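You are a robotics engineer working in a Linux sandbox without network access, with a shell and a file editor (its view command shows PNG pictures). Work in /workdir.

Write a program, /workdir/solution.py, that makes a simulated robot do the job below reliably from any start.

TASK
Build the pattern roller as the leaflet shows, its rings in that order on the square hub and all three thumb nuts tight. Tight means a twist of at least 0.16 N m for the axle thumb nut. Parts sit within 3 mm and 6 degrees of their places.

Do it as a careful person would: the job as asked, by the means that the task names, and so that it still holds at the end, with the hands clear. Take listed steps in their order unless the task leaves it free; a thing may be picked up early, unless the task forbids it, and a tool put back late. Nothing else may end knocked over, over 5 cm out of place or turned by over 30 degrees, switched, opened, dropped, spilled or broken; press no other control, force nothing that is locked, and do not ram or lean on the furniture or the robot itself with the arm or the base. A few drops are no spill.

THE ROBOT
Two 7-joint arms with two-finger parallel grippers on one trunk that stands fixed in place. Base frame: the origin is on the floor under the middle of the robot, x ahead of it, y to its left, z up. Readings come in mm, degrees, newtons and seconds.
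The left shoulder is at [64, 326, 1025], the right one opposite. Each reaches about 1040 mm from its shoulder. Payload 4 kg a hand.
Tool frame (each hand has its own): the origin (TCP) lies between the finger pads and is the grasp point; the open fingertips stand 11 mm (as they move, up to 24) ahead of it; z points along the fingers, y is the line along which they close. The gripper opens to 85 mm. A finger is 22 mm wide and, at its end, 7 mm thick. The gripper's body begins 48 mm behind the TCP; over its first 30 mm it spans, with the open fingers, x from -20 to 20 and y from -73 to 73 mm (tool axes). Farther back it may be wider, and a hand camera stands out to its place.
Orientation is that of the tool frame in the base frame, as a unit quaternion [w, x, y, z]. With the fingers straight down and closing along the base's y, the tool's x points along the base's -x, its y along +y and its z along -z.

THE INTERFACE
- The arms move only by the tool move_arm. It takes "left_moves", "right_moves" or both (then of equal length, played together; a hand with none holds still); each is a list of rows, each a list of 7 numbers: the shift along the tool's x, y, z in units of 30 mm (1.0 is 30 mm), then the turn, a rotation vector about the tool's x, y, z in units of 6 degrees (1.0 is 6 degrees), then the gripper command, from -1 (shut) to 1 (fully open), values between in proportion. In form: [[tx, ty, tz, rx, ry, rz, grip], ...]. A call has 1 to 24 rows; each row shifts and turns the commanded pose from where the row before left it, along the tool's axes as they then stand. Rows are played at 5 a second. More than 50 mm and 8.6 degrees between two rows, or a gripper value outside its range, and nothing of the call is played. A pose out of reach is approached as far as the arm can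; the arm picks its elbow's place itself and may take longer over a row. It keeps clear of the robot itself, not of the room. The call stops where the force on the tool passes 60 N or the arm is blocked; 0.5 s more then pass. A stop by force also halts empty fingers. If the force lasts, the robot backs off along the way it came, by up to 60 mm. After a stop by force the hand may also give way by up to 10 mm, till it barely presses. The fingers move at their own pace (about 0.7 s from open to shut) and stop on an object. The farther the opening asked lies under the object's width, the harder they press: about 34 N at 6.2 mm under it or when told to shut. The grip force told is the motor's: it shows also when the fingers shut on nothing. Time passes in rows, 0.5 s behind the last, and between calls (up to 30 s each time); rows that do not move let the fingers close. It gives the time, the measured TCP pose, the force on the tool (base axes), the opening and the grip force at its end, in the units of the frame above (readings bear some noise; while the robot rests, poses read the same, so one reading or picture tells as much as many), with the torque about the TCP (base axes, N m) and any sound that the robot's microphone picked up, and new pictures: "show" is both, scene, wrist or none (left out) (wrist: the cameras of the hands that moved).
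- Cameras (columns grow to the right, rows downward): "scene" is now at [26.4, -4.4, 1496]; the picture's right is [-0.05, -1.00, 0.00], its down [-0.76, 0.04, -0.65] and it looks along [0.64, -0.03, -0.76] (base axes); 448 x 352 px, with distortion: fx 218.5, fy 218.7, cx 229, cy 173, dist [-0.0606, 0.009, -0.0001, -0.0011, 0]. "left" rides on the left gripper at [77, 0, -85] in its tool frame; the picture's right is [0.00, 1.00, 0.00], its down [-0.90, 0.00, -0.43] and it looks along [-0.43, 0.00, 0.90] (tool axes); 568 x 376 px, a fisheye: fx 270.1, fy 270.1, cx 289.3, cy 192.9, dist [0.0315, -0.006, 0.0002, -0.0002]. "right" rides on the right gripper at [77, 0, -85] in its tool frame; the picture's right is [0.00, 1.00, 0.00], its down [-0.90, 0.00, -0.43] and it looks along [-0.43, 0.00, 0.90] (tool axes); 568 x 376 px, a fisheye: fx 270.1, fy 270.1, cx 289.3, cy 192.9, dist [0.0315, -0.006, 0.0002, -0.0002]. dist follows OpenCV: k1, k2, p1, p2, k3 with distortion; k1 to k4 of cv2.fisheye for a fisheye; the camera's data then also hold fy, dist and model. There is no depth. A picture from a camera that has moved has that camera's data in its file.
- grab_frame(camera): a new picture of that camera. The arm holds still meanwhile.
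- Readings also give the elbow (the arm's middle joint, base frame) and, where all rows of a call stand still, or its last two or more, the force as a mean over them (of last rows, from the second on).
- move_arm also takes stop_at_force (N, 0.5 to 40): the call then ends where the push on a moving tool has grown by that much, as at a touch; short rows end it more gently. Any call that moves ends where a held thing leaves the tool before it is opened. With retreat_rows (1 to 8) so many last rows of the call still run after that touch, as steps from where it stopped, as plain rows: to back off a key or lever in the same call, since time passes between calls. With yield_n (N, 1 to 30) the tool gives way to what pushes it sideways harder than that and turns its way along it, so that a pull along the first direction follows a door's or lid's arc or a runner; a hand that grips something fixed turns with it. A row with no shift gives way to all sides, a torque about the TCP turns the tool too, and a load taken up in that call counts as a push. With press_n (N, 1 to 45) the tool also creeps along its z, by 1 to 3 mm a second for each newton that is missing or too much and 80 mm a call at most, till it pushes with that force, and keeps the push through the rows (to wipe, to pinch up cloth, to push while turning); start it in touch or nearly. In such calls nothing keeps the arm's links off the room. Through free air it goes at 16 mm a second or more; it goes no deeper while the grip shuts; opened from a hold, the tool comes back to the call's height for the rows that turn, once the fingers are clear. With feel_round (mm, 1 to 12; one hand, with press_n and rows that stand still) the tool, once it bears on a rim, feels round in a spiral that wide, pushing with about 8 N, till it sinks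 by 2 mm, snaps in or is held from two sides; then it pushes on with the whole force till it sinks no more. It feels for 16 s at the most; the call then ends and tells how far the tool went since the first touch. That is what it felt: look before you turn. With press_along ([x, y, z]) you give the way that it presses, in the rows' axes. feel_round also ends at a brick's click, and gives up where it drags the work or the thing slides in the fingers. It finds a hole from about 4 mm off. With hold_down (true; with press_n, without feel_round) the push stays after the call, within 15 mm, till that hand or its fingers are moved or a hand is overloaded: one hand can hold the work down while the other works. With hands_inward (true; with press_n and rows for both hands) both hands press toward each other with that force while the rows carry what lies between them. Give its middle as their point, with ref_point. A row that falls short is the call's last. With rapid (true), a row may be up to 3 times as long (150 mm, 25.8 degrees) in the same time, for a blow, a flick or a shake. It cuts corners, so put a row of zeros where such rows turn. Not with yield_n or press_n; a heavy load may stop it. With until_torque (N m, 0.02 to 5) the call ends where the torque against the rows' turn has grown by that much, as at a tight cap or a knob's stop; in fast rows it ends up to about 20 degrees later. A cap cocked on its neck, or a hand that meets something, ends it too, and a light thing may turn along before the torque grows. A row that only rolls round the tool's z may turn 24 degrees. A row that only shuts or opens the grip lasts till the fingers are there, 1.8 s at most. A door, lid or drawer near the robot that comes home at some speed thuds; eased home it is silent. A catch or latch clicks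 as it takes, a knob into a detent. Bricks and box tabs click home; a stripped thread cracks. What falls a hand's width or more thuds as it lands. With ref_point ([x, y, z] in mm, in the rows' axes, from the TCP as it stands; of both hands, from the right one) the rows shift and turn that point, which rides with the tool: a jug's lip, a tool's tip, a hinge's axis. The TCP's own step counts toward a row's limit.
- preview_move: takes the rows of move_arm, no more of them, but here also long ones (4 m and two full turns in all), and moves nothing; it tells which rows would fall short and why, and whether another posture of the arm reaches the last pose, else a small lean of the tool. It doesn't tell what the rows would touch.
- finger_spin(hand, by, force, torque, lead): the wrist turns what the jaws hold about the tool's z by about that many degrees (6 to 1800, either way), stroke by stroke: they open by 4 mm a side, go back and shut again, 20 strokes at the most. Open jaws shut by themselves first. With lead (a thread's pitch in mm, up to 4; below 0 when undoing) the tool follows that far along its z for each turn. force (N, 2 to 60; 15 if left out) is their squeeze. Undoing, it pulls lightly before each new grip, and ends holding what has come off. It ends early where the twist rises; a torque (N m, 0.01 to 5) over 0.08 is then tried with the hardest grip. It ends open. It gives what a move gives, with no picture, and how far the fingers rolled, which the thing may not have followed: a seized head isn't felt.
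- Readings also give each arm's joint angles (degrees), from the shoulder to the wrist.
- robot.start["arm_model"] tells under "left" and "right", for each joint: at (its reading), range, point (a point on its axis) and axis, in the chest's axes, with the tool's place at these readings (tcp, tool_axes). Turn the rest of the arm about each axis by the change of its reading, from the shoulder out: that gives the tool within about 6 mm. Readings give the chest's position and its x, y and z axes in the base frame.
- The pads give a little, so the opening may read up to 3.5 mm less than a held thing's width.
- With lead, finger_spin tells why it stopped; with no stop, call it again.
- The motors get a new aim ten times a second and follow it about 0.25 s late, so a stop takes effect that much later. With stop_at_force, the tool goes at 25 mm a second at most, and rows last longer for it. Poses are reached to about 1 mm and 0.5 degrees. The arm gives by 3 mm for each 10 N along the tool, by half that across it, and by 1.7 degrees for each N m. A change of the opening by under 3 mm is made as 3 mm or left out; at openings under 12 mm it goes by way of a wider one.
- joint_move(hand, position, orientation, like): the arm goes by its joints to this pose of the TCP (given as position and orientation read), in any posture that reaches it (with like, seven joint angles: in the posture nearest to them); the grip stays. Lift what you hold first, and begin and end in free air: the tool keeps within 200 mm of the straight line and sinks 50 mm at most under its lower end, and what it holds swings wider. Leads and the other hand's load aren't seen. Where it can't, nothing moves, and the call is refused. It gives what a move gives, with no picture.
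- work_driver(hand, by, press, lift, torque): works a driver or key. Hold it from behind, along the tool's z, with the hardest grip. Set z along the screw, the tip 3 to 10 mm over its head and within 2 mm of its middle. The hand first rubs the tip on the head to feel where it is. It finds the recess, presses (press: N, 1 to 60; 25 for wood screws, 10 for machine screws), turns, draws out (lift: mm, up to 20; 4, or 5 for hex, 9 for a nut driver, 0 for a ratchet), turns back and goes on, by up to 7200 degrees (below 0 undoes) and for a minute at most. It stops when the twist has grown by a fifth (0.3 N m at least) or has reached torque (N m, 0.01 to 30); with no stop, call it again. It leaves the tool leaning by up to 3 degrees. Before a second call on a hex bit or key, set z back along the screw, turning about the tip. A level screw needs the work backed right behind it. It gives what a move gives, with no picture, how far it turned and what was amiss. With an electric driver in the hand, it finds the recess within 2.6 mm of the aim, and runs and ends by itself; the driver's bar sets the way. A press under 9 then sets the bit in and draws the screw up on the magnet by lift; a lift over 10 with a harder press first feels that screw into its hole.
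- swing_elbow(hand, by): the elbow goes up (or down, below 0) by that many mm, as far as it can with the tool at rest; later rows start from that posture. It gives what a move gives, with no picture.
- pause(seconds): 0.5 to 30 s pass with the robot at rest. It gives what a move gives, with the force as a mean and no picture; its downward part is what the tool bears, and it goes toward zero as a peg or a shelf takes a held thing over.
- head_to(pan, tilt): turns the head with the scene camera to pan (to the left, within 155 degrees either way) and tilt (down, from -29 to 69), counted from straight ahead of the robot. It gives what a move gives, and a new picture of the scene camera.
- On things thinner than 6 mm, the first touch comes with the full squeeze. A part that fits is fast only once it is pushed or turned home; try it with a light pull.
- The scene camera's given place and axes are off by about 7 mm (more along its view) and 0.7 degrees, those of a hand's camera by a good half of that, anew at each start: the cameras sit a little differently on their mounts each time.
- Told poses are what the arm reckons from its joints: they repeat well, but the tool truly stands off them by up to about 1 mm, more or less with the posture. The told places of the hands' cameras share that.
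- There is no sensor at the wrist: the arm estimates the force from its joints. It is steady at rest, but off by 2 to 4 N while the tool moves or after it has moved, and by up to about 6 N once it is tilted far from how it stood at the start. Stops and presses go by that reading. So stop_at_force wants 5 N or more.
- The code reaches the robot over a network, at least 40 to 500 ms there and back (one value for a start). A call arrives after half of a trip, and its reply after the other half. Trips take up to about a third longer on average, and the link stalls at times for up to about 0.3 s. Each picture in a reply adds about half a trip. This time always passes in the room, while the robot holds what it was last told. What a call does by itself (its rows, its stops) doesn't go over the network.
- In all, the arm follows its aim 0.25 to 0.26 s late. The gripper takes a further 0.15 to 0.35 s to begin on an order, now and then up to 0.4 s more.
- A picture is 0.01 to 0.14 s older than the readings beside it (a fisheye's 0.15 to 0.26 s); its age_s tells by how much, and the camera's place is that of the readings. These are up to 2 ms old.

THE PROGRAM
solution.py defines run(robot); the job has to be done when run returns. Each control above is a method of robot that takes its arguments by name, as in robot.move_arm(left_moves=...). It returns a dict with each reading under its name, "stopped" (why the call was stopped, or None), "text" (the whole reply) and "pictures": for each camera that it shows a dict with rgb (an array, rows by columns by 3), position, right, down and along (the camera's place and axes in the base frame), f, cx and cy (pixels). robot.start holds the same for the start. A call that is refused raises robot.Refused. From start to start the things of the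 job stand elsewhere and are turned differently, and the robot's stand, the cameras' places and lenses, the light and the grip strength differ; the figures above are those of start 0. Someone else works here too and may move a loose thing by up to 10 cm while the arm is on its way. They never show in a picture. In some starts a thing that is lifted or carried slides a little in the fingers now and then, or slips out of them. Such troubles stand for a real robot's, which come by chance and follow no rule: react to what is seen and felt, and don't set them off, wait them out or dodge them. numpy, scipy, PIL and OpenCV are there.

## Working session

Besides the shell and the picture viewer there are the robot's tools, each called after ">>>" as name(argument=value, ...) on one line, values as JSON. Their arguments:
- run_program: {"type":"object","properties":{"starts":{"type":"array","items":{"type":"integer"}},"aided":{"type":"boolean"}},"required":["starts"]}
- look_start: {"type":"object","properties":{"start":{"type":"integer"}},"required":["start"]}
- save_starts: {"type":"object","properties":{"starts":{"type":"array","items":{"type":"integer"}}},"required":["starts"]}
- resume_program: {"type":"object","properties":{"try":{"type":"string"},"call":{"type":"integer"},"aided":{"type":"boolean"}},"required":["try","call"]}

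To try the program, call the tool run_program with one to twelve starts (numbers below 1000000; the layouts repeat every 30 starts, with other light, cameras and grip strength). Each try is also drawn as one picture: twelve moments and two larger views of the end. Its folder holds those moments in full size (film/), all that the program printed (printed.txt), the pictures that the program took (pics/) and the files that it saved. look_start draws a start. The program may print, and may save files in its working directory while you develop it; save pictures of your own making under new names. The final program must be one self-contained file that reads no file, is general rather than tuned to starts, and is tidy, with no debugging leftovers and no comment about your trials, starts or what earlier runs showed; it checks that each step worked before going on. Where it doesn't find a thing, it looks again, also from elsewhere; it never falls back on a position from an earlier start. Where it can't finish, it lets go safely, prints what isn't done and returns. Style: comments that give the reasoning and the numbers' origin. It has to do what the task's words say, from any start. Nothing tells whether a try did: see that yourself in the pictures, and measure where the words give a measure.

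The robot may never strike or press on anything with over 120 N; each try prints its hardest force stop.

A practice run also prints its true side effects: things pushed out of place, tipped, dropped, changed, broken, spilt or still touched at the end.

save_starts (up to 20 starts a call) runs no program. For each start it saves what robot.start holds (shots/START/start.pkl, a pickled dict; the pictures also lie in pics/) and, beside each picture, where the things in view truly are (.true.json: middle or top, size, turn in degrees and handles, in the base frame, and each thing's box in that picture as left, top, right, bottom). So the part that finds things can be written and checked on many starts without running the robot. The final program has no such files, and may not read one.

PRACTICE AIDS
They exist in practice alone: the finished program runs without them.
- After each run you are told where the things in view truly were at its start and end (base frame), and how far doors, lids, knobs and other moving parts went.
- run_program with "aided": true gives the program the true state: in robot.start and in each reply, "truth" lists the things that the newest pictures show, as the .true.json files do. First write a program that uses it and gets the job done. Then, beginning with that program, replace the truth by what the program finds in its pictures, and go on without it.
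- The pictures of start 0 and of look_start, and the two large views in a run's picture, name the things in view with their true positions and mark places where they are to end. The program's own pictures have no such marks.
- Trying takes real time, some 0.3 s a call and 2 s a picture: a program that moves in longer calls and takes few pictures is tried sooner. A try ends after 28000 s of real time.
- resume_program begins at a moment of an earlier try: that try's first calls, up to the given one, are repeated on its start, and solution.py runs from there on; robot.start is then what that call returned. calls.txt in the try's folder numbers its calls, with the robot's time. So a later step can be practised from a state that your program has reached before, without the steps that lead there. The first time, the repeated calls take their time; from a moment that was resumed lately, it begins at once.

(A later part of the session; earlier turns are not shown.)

```bash
cd /workdir && ls && wc -l src/*.py && cat mk.sh && cat src/t9.py && cat src/dev_tail.py
```

```text
a.txt
b.txt
ba.py
ba2.py
ba3.py
brd.py
cal.py
chk.py
cols.py
cup.py
dev.py
dims.py
dims2.py
dims3.py
drift.py
e1.py
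e10.py
e11.py
e12.py
e13.py
e14.py
e15.py
e2.py
e3.py
e4.py
e5.py
e6.py
e7.py
e8.py
e9.py
ed.py
fnd.py
h2.py
handv.py
hard.py
leaf.py
lib.py
masks.py
mk.sh
mont.py
mos.py
mp.py
nd.py
nutm.py
nz.py
o1.txt
o2.txt
pads.py
pics
pl.py
res.py
runs
rv.py
sheet.py
shots
solution.py
src
src_bak1
src_bak2
src_bak3
start0
surv.py
tro.sh
up.py
v
zoom.py
    12 src/00_head.py
   214 src/10_geom.py
    84 src/15_parts.py
    33 src/17_hand.py
   189 src/20_cam.py
   113 src/22_calib.py
    48 src/24_boards.py
   242 src/26_find.py
   198 src/30_arm.py
    83 src/32_bench.py
   158 src/34_grips.py
    40 src/36_steps.py
   301 src/40_job.py
   280 src/42_build.py
    88 src/base0.py
    37 src/dev_tail.py
    14 src/t1.py
     6 src/t10.py
    18 src/t11.py
     4 src/t12.py
    39 src/t2.py
    39 src/t3.py
    27 src/t4.py
    60 src/t5.py
    22 src/t6.py
    12 src/t7.py
    13 src/t8.py
     2 src/t9.py
    37 src/tb.py
    26 src/tn.py
    15 src/tr.py
  2454 total
#!/bin/sh
cat src/[0-9]*.py src/$1.py src/dev_tail.py > solution.py; python3 -m pyflakes solution.py 2>/dev/null; python3 -c "import ast;ast.parse(open('solution.py').read())"
TAIL=2
main=run

import pickle,os,traceback
np.set_printoptions(precision=1,suppress=True,linewidth=200)
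def desc(T): return f"az{heading(np.cross(EZ,T[:3,1])):.0f}/l{np.degrees(np.arctan2(T[2,0],-T[2,2])):.0f}"+(f"s{np.degrees(np.arcsin(T[2,1])):.0f}" if abs(T[2,1])>.1 else "")
class Log:
    def __init__(s,robot):
        s._r=robot; s.start=robot.start; s.Refused=robot.Refused; s.log=[]
    def __getattr__(s,n):
        f=getattr(s._r,n)
        def g(**k):
            r=f(**k); s.log.append((n,k,r)); return r
        return g
    def mark(s,t): s.log.append(('mark',t,None))
    def save(s): pickle.dump((s.start,s.log),open('log.pkl','wb'))
def dump(j,tag):
    b=j.bench
    if not b.frame: return
    P=lambda L:[(p.kind.name,p.pose.copy()) for p in L]
    j.robot.mark(('state',tag,max(a.reply['time_s'] for a in j.arms),dict(boards=b.boards,leaflet=b.leaflet,frame=b.frame.pose.copy(),loose=P(b.loose),fitted=P(b.fitted),
        arms=[(a.mount,a.white,a.opening,a.in_hand,a.load and a.load.kind.name) for a in j.arms])))
def restore(j,run,tag):
    S=[k[3] for n,k,r in pickle.load(open(f'/workdir/runs/{run}/log.pkl','rb'))[1] if n=='mark' and k[0]=='state' and k[1]==tag][-1]
    b=j.bench; b.boards,b.leaflet,b.frame=S['boards'],S['leaflet'],Part(KINDS['frame'],S['frame']); b.loose=[Part(KINDS[n],p) for n,p in S['loose']]
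    b.fitted=[Part(KINDS[n],p) for n,p in S['fitted']]
    if b.fitted: b.add(b.fitted.pop())
    for a,(m,w,o,h,l) in zip(j.arms,S['arms']):
        a.mount,a.white,a.opening,a.in_hand,a.load=m,w,o,h,l and Part(KINDS[l],np.eye(4)); a.held_gap=a.gap
def brief(a,tag=''):
    r=a.reply
    print(f"{tag} t={r['time_s']} p={a.pose[:3,3]} F={a.force} M={np.round(a.torque*1000)} gap={a.gap}",r['stopped'] or '', ' | '.join(l for l in r['text'].split('\n') if not l.startswith(('time_s','left','right','chest','head','stopped'))))
def run(robot):
    import sys
    robot=Log(robot); out=sys.stdout; sys.stdout=open('notes.txt','w')
    try: main(robot)
    except Exception: print(traceback.format_exc()[-900:])
    finally:
        robot.save(); sys.stdout.close(); sys.stdout=out; print(''.join(open('notes.txt').readlines()[-TAIL:]))
```

```bash
cd /workdir && cat src/40_job.py src/42_build.py
```

```text
# ---------------------------------------------------------------- handling the parts

def ahead_of(tool):
    """The level direction toward which the hand's camera side faces."""
    return unit(np.cross(EZ, tool[:3, 1]))


def distance_between(a, b, kind):
    """How far two poses of a part are apart: at its middle (mm) and in their turn (degrees)."""
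    turned = norm(turn_vector(a[:3, :3].T @ b[:3, :3])) if kind.fold else angle_between(a[:3, 2], b[:3, 2])
    return norm(apply(a, kind.shape.middle) - apply(b, kind.shape.middle)), turned


class Handler:
    """Looks for parts, takes them up and sets them down."""

    def __init__(self, robot):
        self.robot, self.bench = robot, Bench()
        self.arms = [Arm(robot, "left"), Arm(robot, "right")]

    def note(self, *words):
        print(f"{max(arm.reply['time_s'] for arm in self.arms):.0f}", *words)

    def use(self, arm):
        """Sends the other arm home before this one moves."""
        for other in self.arms:
            if other is not arm and norm(other.pose[:2, 3] - other.home[:2, 3]) > 40:
                other.park()

    def survey(self, arm, raised=0.0):
        self.use(arm)
        arm.opening, views = 85.0, []
        arm.park()
        for (x, y, z), azimuth, lean in SURVEY:
            arm.move(camera_at((x, y * arm.side, z + raised), azimuth * arm.side, lean), picture=True)
            views.append(arm.view())
        return views

    def first_look(self, raised):
        """Calibrates both hand cameras on the table's stains, and finds all that stands on it."""
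        bench, views = self.bench, []
        for arm in self.arms:
            arm.jump(arm.home)
        for arm in self.arms:
            arm.mount = np.eye(4)
            own = self.survey(arm, raised)
            arm.white = table_tint(own)
            for view in own:
                view.white = arm.white
            arm.mount = calibrate(own)
            views += own
        bench.boards = find_boards(views)
        bench.leaflet = find_leaflet(views, bench.boards)
        self.take_stock(views)
        # A part that wasn't seen might be run into.
        if len(bench.parts()) < sum(kind.count for kind in KINDS.values()):
            self.look_again(50 - raised)

    def look_again(self, raised, step=None):
        self.take_stock([view for arm in self.arms for view in self.survey(arm, raised)], step)

    def empty_hands(self):
        """Frees and lifts both hands. What is still held goes back where it came from."""
        for arm in self.arms:
            arm.move(arm.pose)
            if arm.load and arm.holds():
                self.bench.failed_grips.append(arm.load.pose @ inv(arm.in_hand))
                self.set_down(arm, arm.load.pose, measure=False)
            elif arm.load or arm.squeeze > 1:
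                arm.load = None
                arm.open_to(max(arm.held_gap, arm.gap) + PLAY)
            arm.rise()

    def take_stock(self, views, step=None):
        """Finds the frame and the loose parts anew; those that still lie where they did need no search.

        The part of the step under way may also have fallen onto its post, to its seat or to one of its gates.
        """
        bench, cells = self.bench, self.bench.cells
        places = [bench.frame.pose] if bench.frame else []
        frame = [judged(views, bench.built, place, bench.loose, bench.boards) for place in places]
        if not frame or frame[0].score < DOUBTFUL:
            spots = likely_cells(views, KINDS["frame"], cells)
            frame += [judged(views, bench.built, place, [], bench.boards) for _, place in
                      rough_places(views, bench.built, [0], spots, bench.boards)[:12]]
        frame = max(frame, key=by_score, default=None)
        # From afar, the edges between the parts on the frame are faint.
        if not frame or frame.score < (0.36 if bench.fitted else DOUBTFUL):
            raise Trouble("the frame wasn't found")
        bench.frame = Part(KINDS["frame"], frame.pose)
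        before, bench.loose = bench.loose, []
        for part in before:
            now = judged(views, part.kind, part.pose, bench.parts(), bench.boards, expected=True)
            if now.score > SURE and not any(now.overlaps(other) for other in bench.parts()):
                bench.loose.append(now)
        for kind in KINDS.values():
            missing = kind.count - sum(part.kind is kind for part in bench.parts())
            found = find_kind(views, kind, missing, cells, bench.boards, bench.parts()) if missing else []
            if missing and step and kind is step.kind:
                seats = [shift(z=height - step.seat) @ step.seats()[0] for height in (step.seat, *step.gates)]
                for seat in seats:
                    found.append(judged(views, kind, frame.pose @ seat, bench.parts(), [], (1, 1, 3, 2, 2, 10)))
                    # The post hides some of it, and a fit with so little freedom is seldom good by chance.
                    found[-1].score += 0.1
            for part in sorted(found, key=by_score, reverse=True):
                if missing and part.score > DOUBTFUL and not any(part.overlaps(other) for other in bench.loose):
                    bench.loose.append(part)
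                    missing -= 1
        for part in bench.loose:
            part.pose = at_rest(part, bench.boards)
        self.note("stock", f"{frame.score:.2f}", *[f"{p.kind.name[:3]}{p.score * 100:.0f}" for p in bench.loose])

    def check(self, part, plan):
        """Fits a part that rests to the last close pictures of it; tells whether the planned grip still suits it."""
        bench, before, views = self.bench, part.pose, part.views[-3:] + [plan.arm.view()]
        others = [other for other in bench.parts() if other is not part]
        now = judged(views, part.kind, before, others, bench.boards, (4, 4, 1.5, 6, 6, 6), expected=True)
        if now.score < SURE and part is not bench.frame:
            # From afar it may have been taken to lie in another way.
            cells = table_cells(bench.boards, part.middle, (10, 10), 2.0)
            now = max([now, *find_kind(views, part.kind, 1, cells, bench.boards, others)],
                      key=lambda found: found.score + 0.06 * (found is now))
        # Pictures from one side leave tilt and height in doubt, so these are kept unless they suit clearly worse.
        covers = covers_of(others, part.middle)
        same = fit_pose(views, part.kind.shape, before, (4, 4, 0, 0, 0, 6 * bool(part.kind.fold)), covers,
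                        (9, 6, 4, 3, 2, 2))
        now = max(now, Part(part.kind, same, score_of(views, part.kind, same, covers, True) + 0.1), key=by_score)
        now.score = min(score_of(seen, part.kind, now.pose, covers, True) for seen in (views, views[-1:]))
        self.note(f"  look {part.kind.name} s{now.score:.2f} moved %.1f %.1f" % distance_between(now.pose, before, part.kind))
        if now.score < 0.42:
            # If only the view was poor, the next try comes from another side.
            bench.failed_grips.append(plan.tool(part, bench.boards))
            raise Trouble(f"the {part.kind.name} is no longer where it was")
        part.pose, part.views = at_rest(now, bench.boards), views
        moved, turned = distance_between(part.pose, before, part.kind)
        room = clearance(plan.tool(part, bench.boards), plan.hold.width, bench.obstacles(part))
        return moved < 8 and turned < 10 and room > 0.3

    def take(self, part, plan):
        """Picks the part up as planned, unless a closer look shows that it lies otherwise; tells whether it did.

        It looks twice on the way down, because the part may have been moved meanwhile.
        """
        arm, tool = plan.arm, plan.tool(part, self.bench.boards)
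        self.note(f" plan {part.kind.name} {arm.name} cost {plan.cost:.1f} at {part.middle.round()} tilt {angle_between(part.pose[:3, 2], EZ):.0f} pick {desc(tool)} put {desc(plan.goal @ plan.ideal)}")
        self.use(arm)
        if np.abs(arm.joints[[4, 6]]).max() > 100:
            arm.park()
        arm.opening = plan.hold.width + PLAY
        above, up = at_height(tool, arm.level(tool, tool)), upward(tool)
        # The part shows between the fingers from within their plane. A hand that leans out stands back a little.
        aside = (above - tool)[2, 3] * (up / up[2] - EZ) - 45 * (tool[2, 0] > -0.1) * ahead_of(tool)
        arm.travel(shift(*aside) @ above, then=(above, tool, above), picture=True)
        if not self.check(part, plan):
            return False
        near = shift(*35 * up) @ plan.tool(part, self.bench.boards)
        arm.go(at_height(near, above[2, 3]), near, step=25, picture=True)
        if not self.check(part, plan):
            return False
        self.close_on(part, plan)
        return True

    def close_on(self, part, plan):
        arm, tool, width = plan.arm, plan.tool(part, self.bench.boards), plan.hold.width
        arm.feel(*[shift(*z * upward(tool)) @ tool for z in (25, 5, 2.5, 0)], force=8)
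        arrived = norm(arm.pose[:3, 3] - tool[:3, 3]) < 3
        if arrived:
            arm.load = part
            # The foam is squeezed by 8 mm only, with 2 N or so, and gets a second to yield.
            arm.open_to(width - 8 if arm.holds_foam else 0, rows=5 if arm.holds_foam else 1)
        self.note(f"  grip {arrived} gap {arm.gap} {arm.squeeze}N F{arm.force} {arm.reply['stopped'] or ''}")
        # The pads give, so the opening reads up to 3.5 mm under the width.
        if not (arrived and (arm.holds_foam or -5 < arm.gap - width < 2)):
            arm.load = None
            self.bench.failed_grips.append(tool)
            arm.open_to(width + PLAY)
            raise Trouble(f"the fingers didn't get round the {part.kind.name}")
        # Closing has centred the part between the pads; along them it is where it was.
        arm.held_gap = arm.gap
        arm.in_hand = shift(*(inv(arm.pose) @ tool)[:3, 3] * [1, 0, 1]) @ inv(tool) @ part.pose
        if part is not self.bench.frame:
            self.bench.loose.remove(part)
        arm.go(shift(z=18) @ arm.pose, step=4.5 if arm.holds_foam else 9, picture=arm.holds_foam)
        if arm.holds_foam:
            self.measure_in_hand(arm, arm.view())

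    def measure_in_hand(self, arm, view, covers=()):
        """Fits the held part's pose. Between the pads it can only slide, and turn about their normal or its own axis."""
        kind, place = arm.load.kind, arm.pose @ arm.in_hand
        arm.check_load()
        closing, twist = arm.pose[:3, 1], np.eye(4)
        if kind.name == "foam":
            kind, twist = squeezed_foam(min(55, round(arm.gap))), spin(heading(closing @ place[:3, :3]))
            place = place @ twist
        across = unit(np.cross(closing, place[:3, 2]))
        pads = arm.pose[:3, 3] + arm.pose[:3, 2] * 10
        axes = pose(pads, np.c_[across, closing, np.cross(across, closing)])
        spread = (2, 0.4, 2, 0.4, 3, 3 if kind.name in ("leaf", "flower", "spacer") else 0.4)
        # So near the camera, a fit reaches only 2 mm; hence the many starts. The least change is the likeliest.
        best = Part(kind, place, -1)
        for slid, tipped in product((0, 5, 10, 15, 20), (0, 10, -10, 20, -20)):
            for aside in (0, 2.5, -2.5):
                start = shift(*aside * across - slid * EZ) @ about(pads, turn(tipped * closing)) @ place
                fitted = fit_pose([view], kind.shape, start, spread, covers, (8, 6, 4, 3, 2, 2), axes)
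                change = sum(distance_between(fitted, place, kind))
                doubt = min(0.1, 0.02 * change) + 0.002 * change
                best = max(best, Part(kind, fitted, agreement([view], kind, fitted, covers)[0] - doubt), key=by_score)
            if best.score > 0.6:
                break
        change = inv(axes) @ best.pose @ inv(place) @ axes
        self.note(f"  hand s{best.score:.2f} {change[:3, 3]} {turn_vector(change[:3, :3])}")
        # A nut's scalloped rim, which mirrors the dark fingers, matches its round model but poorly.
        if best.score < (0.15 if kind.name == "nut" else 0.3):
            raise Trouble(f"the {kind.name} isn't seen in the fingers")
        arm.in_hand = inv(arm.pose) @ best.pose @ inv(twist)

    def let_go(self, arm):
        """Opens the fingers a little and lifts the hand straight off; gives the part at the pose where it was left."""
        part, width = arm.load, 55 if arm.holds_foam else arm.gap
        part.pose, part.views, arm.load = arm.pose @ arm.in_hand, [], None
        arm.open_to(width + PLAY)
        arm.go(shift(*20 * upward(arm.pose)) @ arm.pose, step=10)
        return part

    def set_down(self, arm, goal, measure=True):
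        tool = goal @ inv(arm.in_hand)
        arm.travel(shift(z=25) @ tool, then=(tool,), tops=self.bench.tops(arm.load), picture=measure)
        if measure:
            self.measure_in_hand(arm, arm.view())
        tool = goal @ inv(arm.in_hand)
        arm.feel(*[shift(z=z) @ tool for z in (20, 6, 4, 2, 0.5, -1)], force=7)
        self.note(f"  down {arm.pose[:3, 3] - tool[:3, 3]} F{arm.force} {arm.reply['stopped'] or ''}")
        if measure and not arm.holds_foam and arm.pose[2, 3] > tool[2, 3] + 5:
            self.bench.taken_ground.extend(apply(goal, arm.load.kind.shape.skin))
            raise Trouble(f"something lies where the {arm.load.kind.name} was to stand")
        part = self.let_go(arm)
        if part.kind.name == "bush":
            part.pose = toppled(part)
        part.pose = at_rest(part, self.bench.boards)
        if part is not self.bench.frame:
            self.bench.loose.append(part)

    def spare_places(self, part, like):
        """Goals within easy reach where a part can wait for a new grip, on its way to a pose like this one.

        It is stood up if that can be done. Else it is laid on its side so that it can be stood up from there.
        """
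        kind, goals = part.kind, []
        ends = [np.eye(3), turn(180 * EX)][:1 + kind.flips]
        attitudes = [like[:3, :3] @ end for end in ends]
        if kind.fold != 1:
            tilts = [tilt for tilt in kind.tilts if 80 < tilt < 120]
            if kind.name == "bush":
                # The hand can't lean as far as the bush must turn, so it is let go just past its tipping points.
                tilts += [30, 130] if like[2, 2] > 0 else [80]
            twist = heading(part.pose[2, :3])
            roll = turn(-(90 * round(twist / 90) if kind.name == "hub" else twist) * EZ)
            attitudes += [turn(-tilt * EY) @ roll for tilt in tilts]
        turns = [turn(yaw * EZ) @ R for R in attitudes for yaw in ALL_ROUND]
        grid = range(520, 760, 15), range(-420, 421, 15)
        for R, (places, costs) in zip(turns, self.bench.resting_places(part, turns, *grid, kind.shape.corners, 60)):
            middles = places[:, :3] @ np.r_[kind.shape.middle, 1]
            costs += (np.hypot(middles[:, 0] - 590, middles[:, 1] - 190 * np.sign(part.middle[1])) / 200) ** 2
            if abs(R[2, 2]) < 0.8:
< truncated lines 267-313 >
...0.9, sides=6), circle(1.8, sides=12)])


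def turning_grip(arm, frame, post, height):
    """The upright hand round a nut whose foot is at this height, the fingertips 2.5 mm short of that foot."""
    foot = apply(frame, [*post, height])
    return pose(foot + (2.5 + tip_ahead(27.4)) * EZ, leaning(heading(foot - arm.shoulder), 0))


class Builder(Handler):
    """Puts the parts on the frame and tightens the nuts."""

    def __init__(self, robot):
        super().__init__(robot)
        # Each nut needs three calls of finger_spin to run down, and one more to show that it is tight.
        self.slack, self.spins_left = list(POSTS), 22

    def finishing_strain(self, frame):
        """How awkward it is to tighten the nuts with the frame at this pose."""
        left, right = self.arms
        return right.strain(frame @ STEADYING) + max(left.strain(turning_grip(left, frame, post, NUT_HOME))
                                                     for post in POSTS)

    def frame_places(self):
        """Goals for the frame between the boards: within both arms' reach, and well in from the table's edge."""
        bench = self.bench
        outline = np.vstack([SHAPES["frame"].corners, apply(spin(180), SHAPES["handle"].corners)])
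        places, costs = next(bench.resting_places(bench.frame, [turn(FRAME_HEADING * EZ)], range(560, 720, 10),
                                                  bench.middle[1] + np.arange(-100, 101, 10), outline, 90))
        x, y = places[:, :2, 3].T
        costs += (np.maximum(0, bench.edge + 150 - x) / 70) ** 2 + (np.maximum(0, y - 20) / 60) ** 2
        costs += [self.finishing_strain(place) for place in places]
        if not np.isfinite(costs).any():
            raise Trouble("there is no free place for the frame")
        return [(places[k], costs[k] - costs.min()) for k in np.argsort(costs)[:5]]

    def place_frame(self):
        plan = self.fetch([self.bench.frame], self.frame_places(), False)
        self.set_down(plan.arm, plan.goal)

    def measure_frame(self, view, covers=()):
        """Fits the frame's pose. It stands loose, so a part that rubs on a post may drag it beyond one fit's reach."""
        bench, fits = self.bench, []
        covers = [*covers, *covers_of(bench.loose + bench.placed("handle", "nut"), bench.frame.middle)]
        for x, y, yaw in [(0, 0, 0), *product((-4, 4), (-4, 4), (-4, 4))]:
            start = shift(x, y) @ about(bench.frame.middle, turn(yaw * EZ)) @ bench.frame.pose
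            place = fit_pose([view], bench.built.shape, start, (4, 4, 0.7, 0, 0, 4), covers, (9, 6, 4, 3, 2, 2))
            fits.append(Part(bench.built, place, score_of([view], bench.built, place, covers)))
            if fits[-1].score > 0.6:
                break
        best = max(fits, key=by_score)
        self.note(f"  frame s{best.score:.2f} n{len(fits)} {best.pose[:3, 3] - bench.frame.pose[:3, 3]} {heading(best.pose[:3, 0]):.1f}")
        if best.score < 0.4:
            raise Trouble("the frame is no longer where it was")
        bench.frame.pose = best.pose

    def sight(self, arm, step, seat):
        """Looks at the held part and the frame in one picture, so that the camera's errors drop out of the aim.

        The part waits right over its post, where the camera looks through its bore and a slip does least harm.
        Only the foam, which would hide the frame from there, waits 60 mm short.
        """
        tool = self.bench.frame.pose @ seat @ inv(arm.in_hand)
        above = shift(z=THREAD_TOP + 12 - step.seat) @ tool
        waiting = shift(*-60 * (step.kind.name == "foam") * ahead_of(above)) @ above
        arm.travel(waiting, then=(above, tool, above), tops=self.bench.tops(None), picture=True)
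        view = arm.view()
        self.measure_in_hand(arm, view)
        self.measure_frame(view, [(step.kind.shape, arm.pose @ arm.in_hand)])

    def confirm(self, arm, step, seat):
        """Looks at the part on its post from above and aside, where a wrong height shows as a shift."""
        bench = self.bench
        above = at_height(arm.pose, max(arm.pose[2, 3], arm.level(arm.pose, arm.pose)))
        arm.move(above, shift(*-65 * ahead_of(above)) @ above, picture=True)
        view = arm.view()
        self.measure_frame(view, [(step.kind.shape, bench.frame.pose @ seat)])
        place, covers = bench.frame.pose @ seat, covers_of(bench.parts(), bench.frame.middle)
        fitted = fit_pose([view], step.kind.shape, place, (0.5, 0.5, 5, 0, 0, 3 * bool(step.kind.fold)), covers)
        (edges, colour), high = agreement([view], step.kind, fitted, covers), fitted[2, 3] - place[2, 3]
        self.note(f"  confirm {edges:.2f} {colour:.2f} dz {high:.1f} yaw {heading((fitted @ inv(place))[:3, 0]):.1f}")
        # In flat light the white bush shows little more than its outline and its colour.
        # A part can't sit too low: such a fit has taken its lower rim for the upper one.
        if edges < (0.25 if colour > 0.6 else 0.45) or high > 5:
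            raise Trouble(f"the {step.kind.name} isn't seen at its seat")

    def lower(self, arm, step, seat):
        """Lowers the held part to its seat, pecking round where it lands on a rim; tells whether it got there."""
        def tool(height, offset):
            return shift(*offset, height - step.seat) @ self.bench.frame.pose @ seat @ inv(arm.in_hand)

        def height():
            return (arm.pose @ arm.in_hand - self.bench.frame.pose @ seat)[2, 3] + step.seat

        nut = step.kind.name == "nut"
        if nut:
            # The picture leaves a nut's height in doubt, and it catches only 8 mm below the thread's tip. So it is
            # first touched on that tip, 4 mm aside, and moved along the line of sight by what that shows.
            arm.feel(*[tool(THREAD_TOP + z, 4 * arm.pose[:2, 1]) for z in np.arange(9, -8, -1.5)], force=7)
            ray = (arm.pose @ (arm.in_hand - CAMERA))[:3, 3]
            self.note(f"  probe h{height():.1f} F{arm.force}")
            arm.in_hand = inv(arm.pose) @ shift(*ray / ray[2] * (THREAD_TOP - height())) @ arm.pose @ arm.in_hand
            arm.move(shift(z=8) @ arm.pose)
        # The last stretch before the tip already goes down, so the joints' friction lags as it will from there on.
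        arm.go(tool(THREAD_TOP + 6, (0, 0)), step=4)
        # Heights are known to 3 mm, and no rim that could hold a part up is within 8 mm of its seat.
        centre, peck, stuck, home = np.zeros(2), 0, np.inf, step.seat + 5
        while peck < len(PECKS):
            offset = centre + PECKS[peck]
            if peck:
                arm.move(shift(z=4) @ arm.pose, tool(stuck + 4, offset))
            # A stop takes hold a quarter of a second late: rows of 1.5 mm keep the push at a rim under 12 N.
            marks = [z for z in np.arange(height() - 1.5, step.seat - 2.5, -1.5)
                     if min(abs(z - gate) for gate in (*step.gates, step.seat)) < 4.5]
            free = arm.feel(*[tool(z, offset) for z in marks + [step.seat - 2.5]], force=step.push + 5 * (peck > 6))
            self.note(f"  lower h{height():.1f}/{step.seat} off{offset} F{arm.force} {'' if free else arm.reply['stopped'][:16]}")
            arm.check_load()
            if arm.holds_foam or (home <= height() < stuck - 4 and not nut):
                # It may have slid in the fingers. Low on its post it can't be seen, and is taken not to have.
                with suppress(Trouble):
                    self.measure_in_hand(arm, arm.view(), [(self.bench.built.shape, self.bench.frame.pose)])
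            if height() < home:
                return True
            if height() < stuck - 4:
                centre, peck, stuck = offset, 0, height()
            peck += 1
        return False

    def fit(self, step):
        bench = self.bench
        parts = [part for part in bench.loose if part.kind is step.kind]
        if not parts:
            raise Trouble(f"the {step.kind.name} wasn't found")
        goals = [(bench.frame.pose @ seat, 0.0) for seat in step.seats()]
        # After a trouble, one may be found at its seat already.
        for part in parts:
            for seat, (place, _) in zip(step.seats(), goals):
                off = part.middle - apply(place, step.kind.shape.middle)
                if norm(off[:2]) < 3.5 and -9 < off[2] < 3.5 and distance_between(part.pose, place, step.kind)[1] < 10:
                    bench.loose.remove(part)
                    return bench.add(Part(step.kind, seat))
        # One that hangs on the post is in the way of any other.
        post = apply(bench.frame.pose, [*step.post, 0])
        plan = self.fetch([part for part in parts if norm((part.middle - post)[:2]) < 8] or parts, goals, True)
        arm, seat = plan.arm, inv(bench.frame.pose) @ plan.goal
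        for _ in range(2):
            self.sight(arm, step, seat)
            if self.lower(arm, step, seat):
                self.let_go(arm)
                self.confirm(arm, step, seat)
                return bench.add(Part(step.kind, seat))
        raise Trouble(f"the {step.kind.name} doesn't go down its post")

    def attempt(self, action, step=None):
        """Does the action. After a trouble it looks over the whole table, from two heights in turn, and tries anew."""
        for number in range(TRIES):
            raised = 50 * (number % 3 == 2)
            try:
                if number:
                    self.empty_hands()
                if not self.bench.frame:
                    self.first_look(raised)
                elif number:
                    self.look_again(raised, step)
                return action()
            except (Trouble, self.robot.Refused) as trouble:
                self.note("TROUBLE", trouble)
                if number == TRIES - 1:
                    raise

    def hold_handle(self):
        """Takes the handle with the right hand. Closing on it also sets it square, within its play on the post."""
        arm, bench = self.arms[1], self.bench
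        self.use(arm)
        arm.opening, tool = 29 + 3 * PLAY, bench.frame.pose @ STEADYING
        arm.travel(at_height(tool, arm.level(tool, tool)), then=(tool,), picture=True)
        self.measure_frame(arm.view())
        arm.go(shift(z=35) @ bench.frame.pose @ STEADYING, step=25, picture=True)
        self.measure_frame(arm.view())
        tool = bench.frame.pose @ STEADYING
        if arm.feel(shift(z=5) @ tool, tool, force=8):
            arm.open_to(0)
        self.note(f" handle gap {arm.gap} F{arm.force} J{arm.joints}")
        if not 24 < arm.gap < 31:
            raise Trouble("the fingers didn't get round the handle")

    def free_handle(self):
        arm = self.arms[1]
        arm.open_to(29 + 3 * PLAY)
        arm.go(at_height(arm.pose, arm.level(arm.pose, arm.pose)), picture=True)

    def misfit(self, view, part, covers):
        """Score, height (mm) and turn (degrees) by which a fitted part is off its place on the frame."""
        place, turns = self.bench.frame.pose @ part.pose, part.kind.fold > 0
        fits = [fit_pose([view], part.kind.shape, shift(z=z) @ place, (0.4, 0.4, 4, 0, 0, 3 * turns), covers, axes=place)
                for z in (0, 4, 8)]
        scores = [agreement([view], part.kind, fitted, covers)[0] for fitted in fits]
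        change = fits[np.argmax(scores)] @ inv(place)
        self.note(f"  misfit {part.kind.name} s{max(scores):.2f} dz {change[2, 3]:.1f} yaw {heading(change[:3, 0]):.1f}")
        return max(scores), change[2, 3], heading(change[:3, 0])

    def tighten(self, post):
        """Runs a nut down with the left hand, until it is seen on the plate and has twice withstood the twist."""
        arm, bench, nut = self.arms[0], self.bench, Part(KINDS["nut"], shift(*post, NUT_HOME))
        withstood = 0
        while self.spins_left:
            arm.opening, tool = 27.4 + PLAY, turning_grip(arm, bench.frame.pose, post, NUT_CAUGHT)
            arm.travel(shift(z=25) @ tool, then=(tool,), picture=True)
            view = arm.view()
            self.measure_frame(view)
            score, high, _ = self.misfit(view, nut, covers_of([bench.frame], bench.frame.middle))
            if score < 0.4:
                raise Trouble("a nut isn't seen on its post")
            # Seen from above, its height is known to 3 mm; one that jammed as it caught would be 7 mm too high.
            if withstood >= 2 and high < 4.5:
                return
            tool = turning_grip(arm, bench.frame.pose, post, NUT_HOME + max(high, 0))
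            arm.feel(shift(z=16) @ tool, shift(z=5) @ tool, tool, force=8)
            self.spins_left -= 1
            arm.read(self.robot.finger_spin(hand=arm.name, by=1800, lead=PITCH, torque=TWIST))
            brief(arm, f"spin z{arm.pose[2, 3] - tool[2, 3]:.1f} R F{np.array(arm.reply['right_ft_force'])}")
            withstood = withstood + 1 if "torque asked" in (arm.reply["stopped"] or "") else 0
        raise Trouble("a nut doesn't get tight")

    def tighten_nuts(self):
        """The frame is too light to stay put under a nut's twist, so the right hand holds it meanwhile."""
        self.arms[1].park()
        self.hold_handle()
        while self.slack:
            self.tighten(self.slack[-1])
            self.slack.pop()
        self.free_handle()

    def square_handle(self):
        """The twist has turned the frame within the handle's play of 5 degrees; this takes that back."""
        arm, bench = self.arms[1], self.bench
        handle = next(part for part in bench.fitted if part.kind.name == "handle")
        for _ in range(3):
            self.hold_handle()
            self.free_handle()
            view = arm.view()
            self.measure_frame(view)
            score, _, turned = self.misfit(view, handle, [(bench.built.shape, bench.frame.pose)])
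            if score > 0.4 and abs(turned) < 3.5:
                return
        raise Trouble("the handle doesn't point straight away from the axles")

    def withdraw(self):
        """Leaves the hands empty and clear of the work, as far as they can still be moved."""
        for action in (self.empty_hands, self.empty_hands, *[arm.park for arm in self.arms]):
            with suppress(Trouble, self.robot.Refused):
                action()


def run(robot):
    builder = Builder(robot)
    work = [("stand the frame where both arms reach it", builder.place_frame, None),
            *[(f"fit the {step}", partial(builder.fit, step), step) for step in STEPS],
            ("tighten the three nuts", builder.tighten_nuts, None),
            ("set the handle square", builder.square_handle, None)]
    try:
        while work:
            builder.note("STEP", work[0][0]); dump(builder, len(work))
            builder.attempt(*work[0][1:])
            work.pop(0)
        print("The roller is built and its three nuts are tight.")
    except (Trouble, robot.Refused) as trouble:
        print(f"Stopped: {trouble}. Not done:", "; ".join(name for name, _, _ in work))
    builder.withdraw()
```

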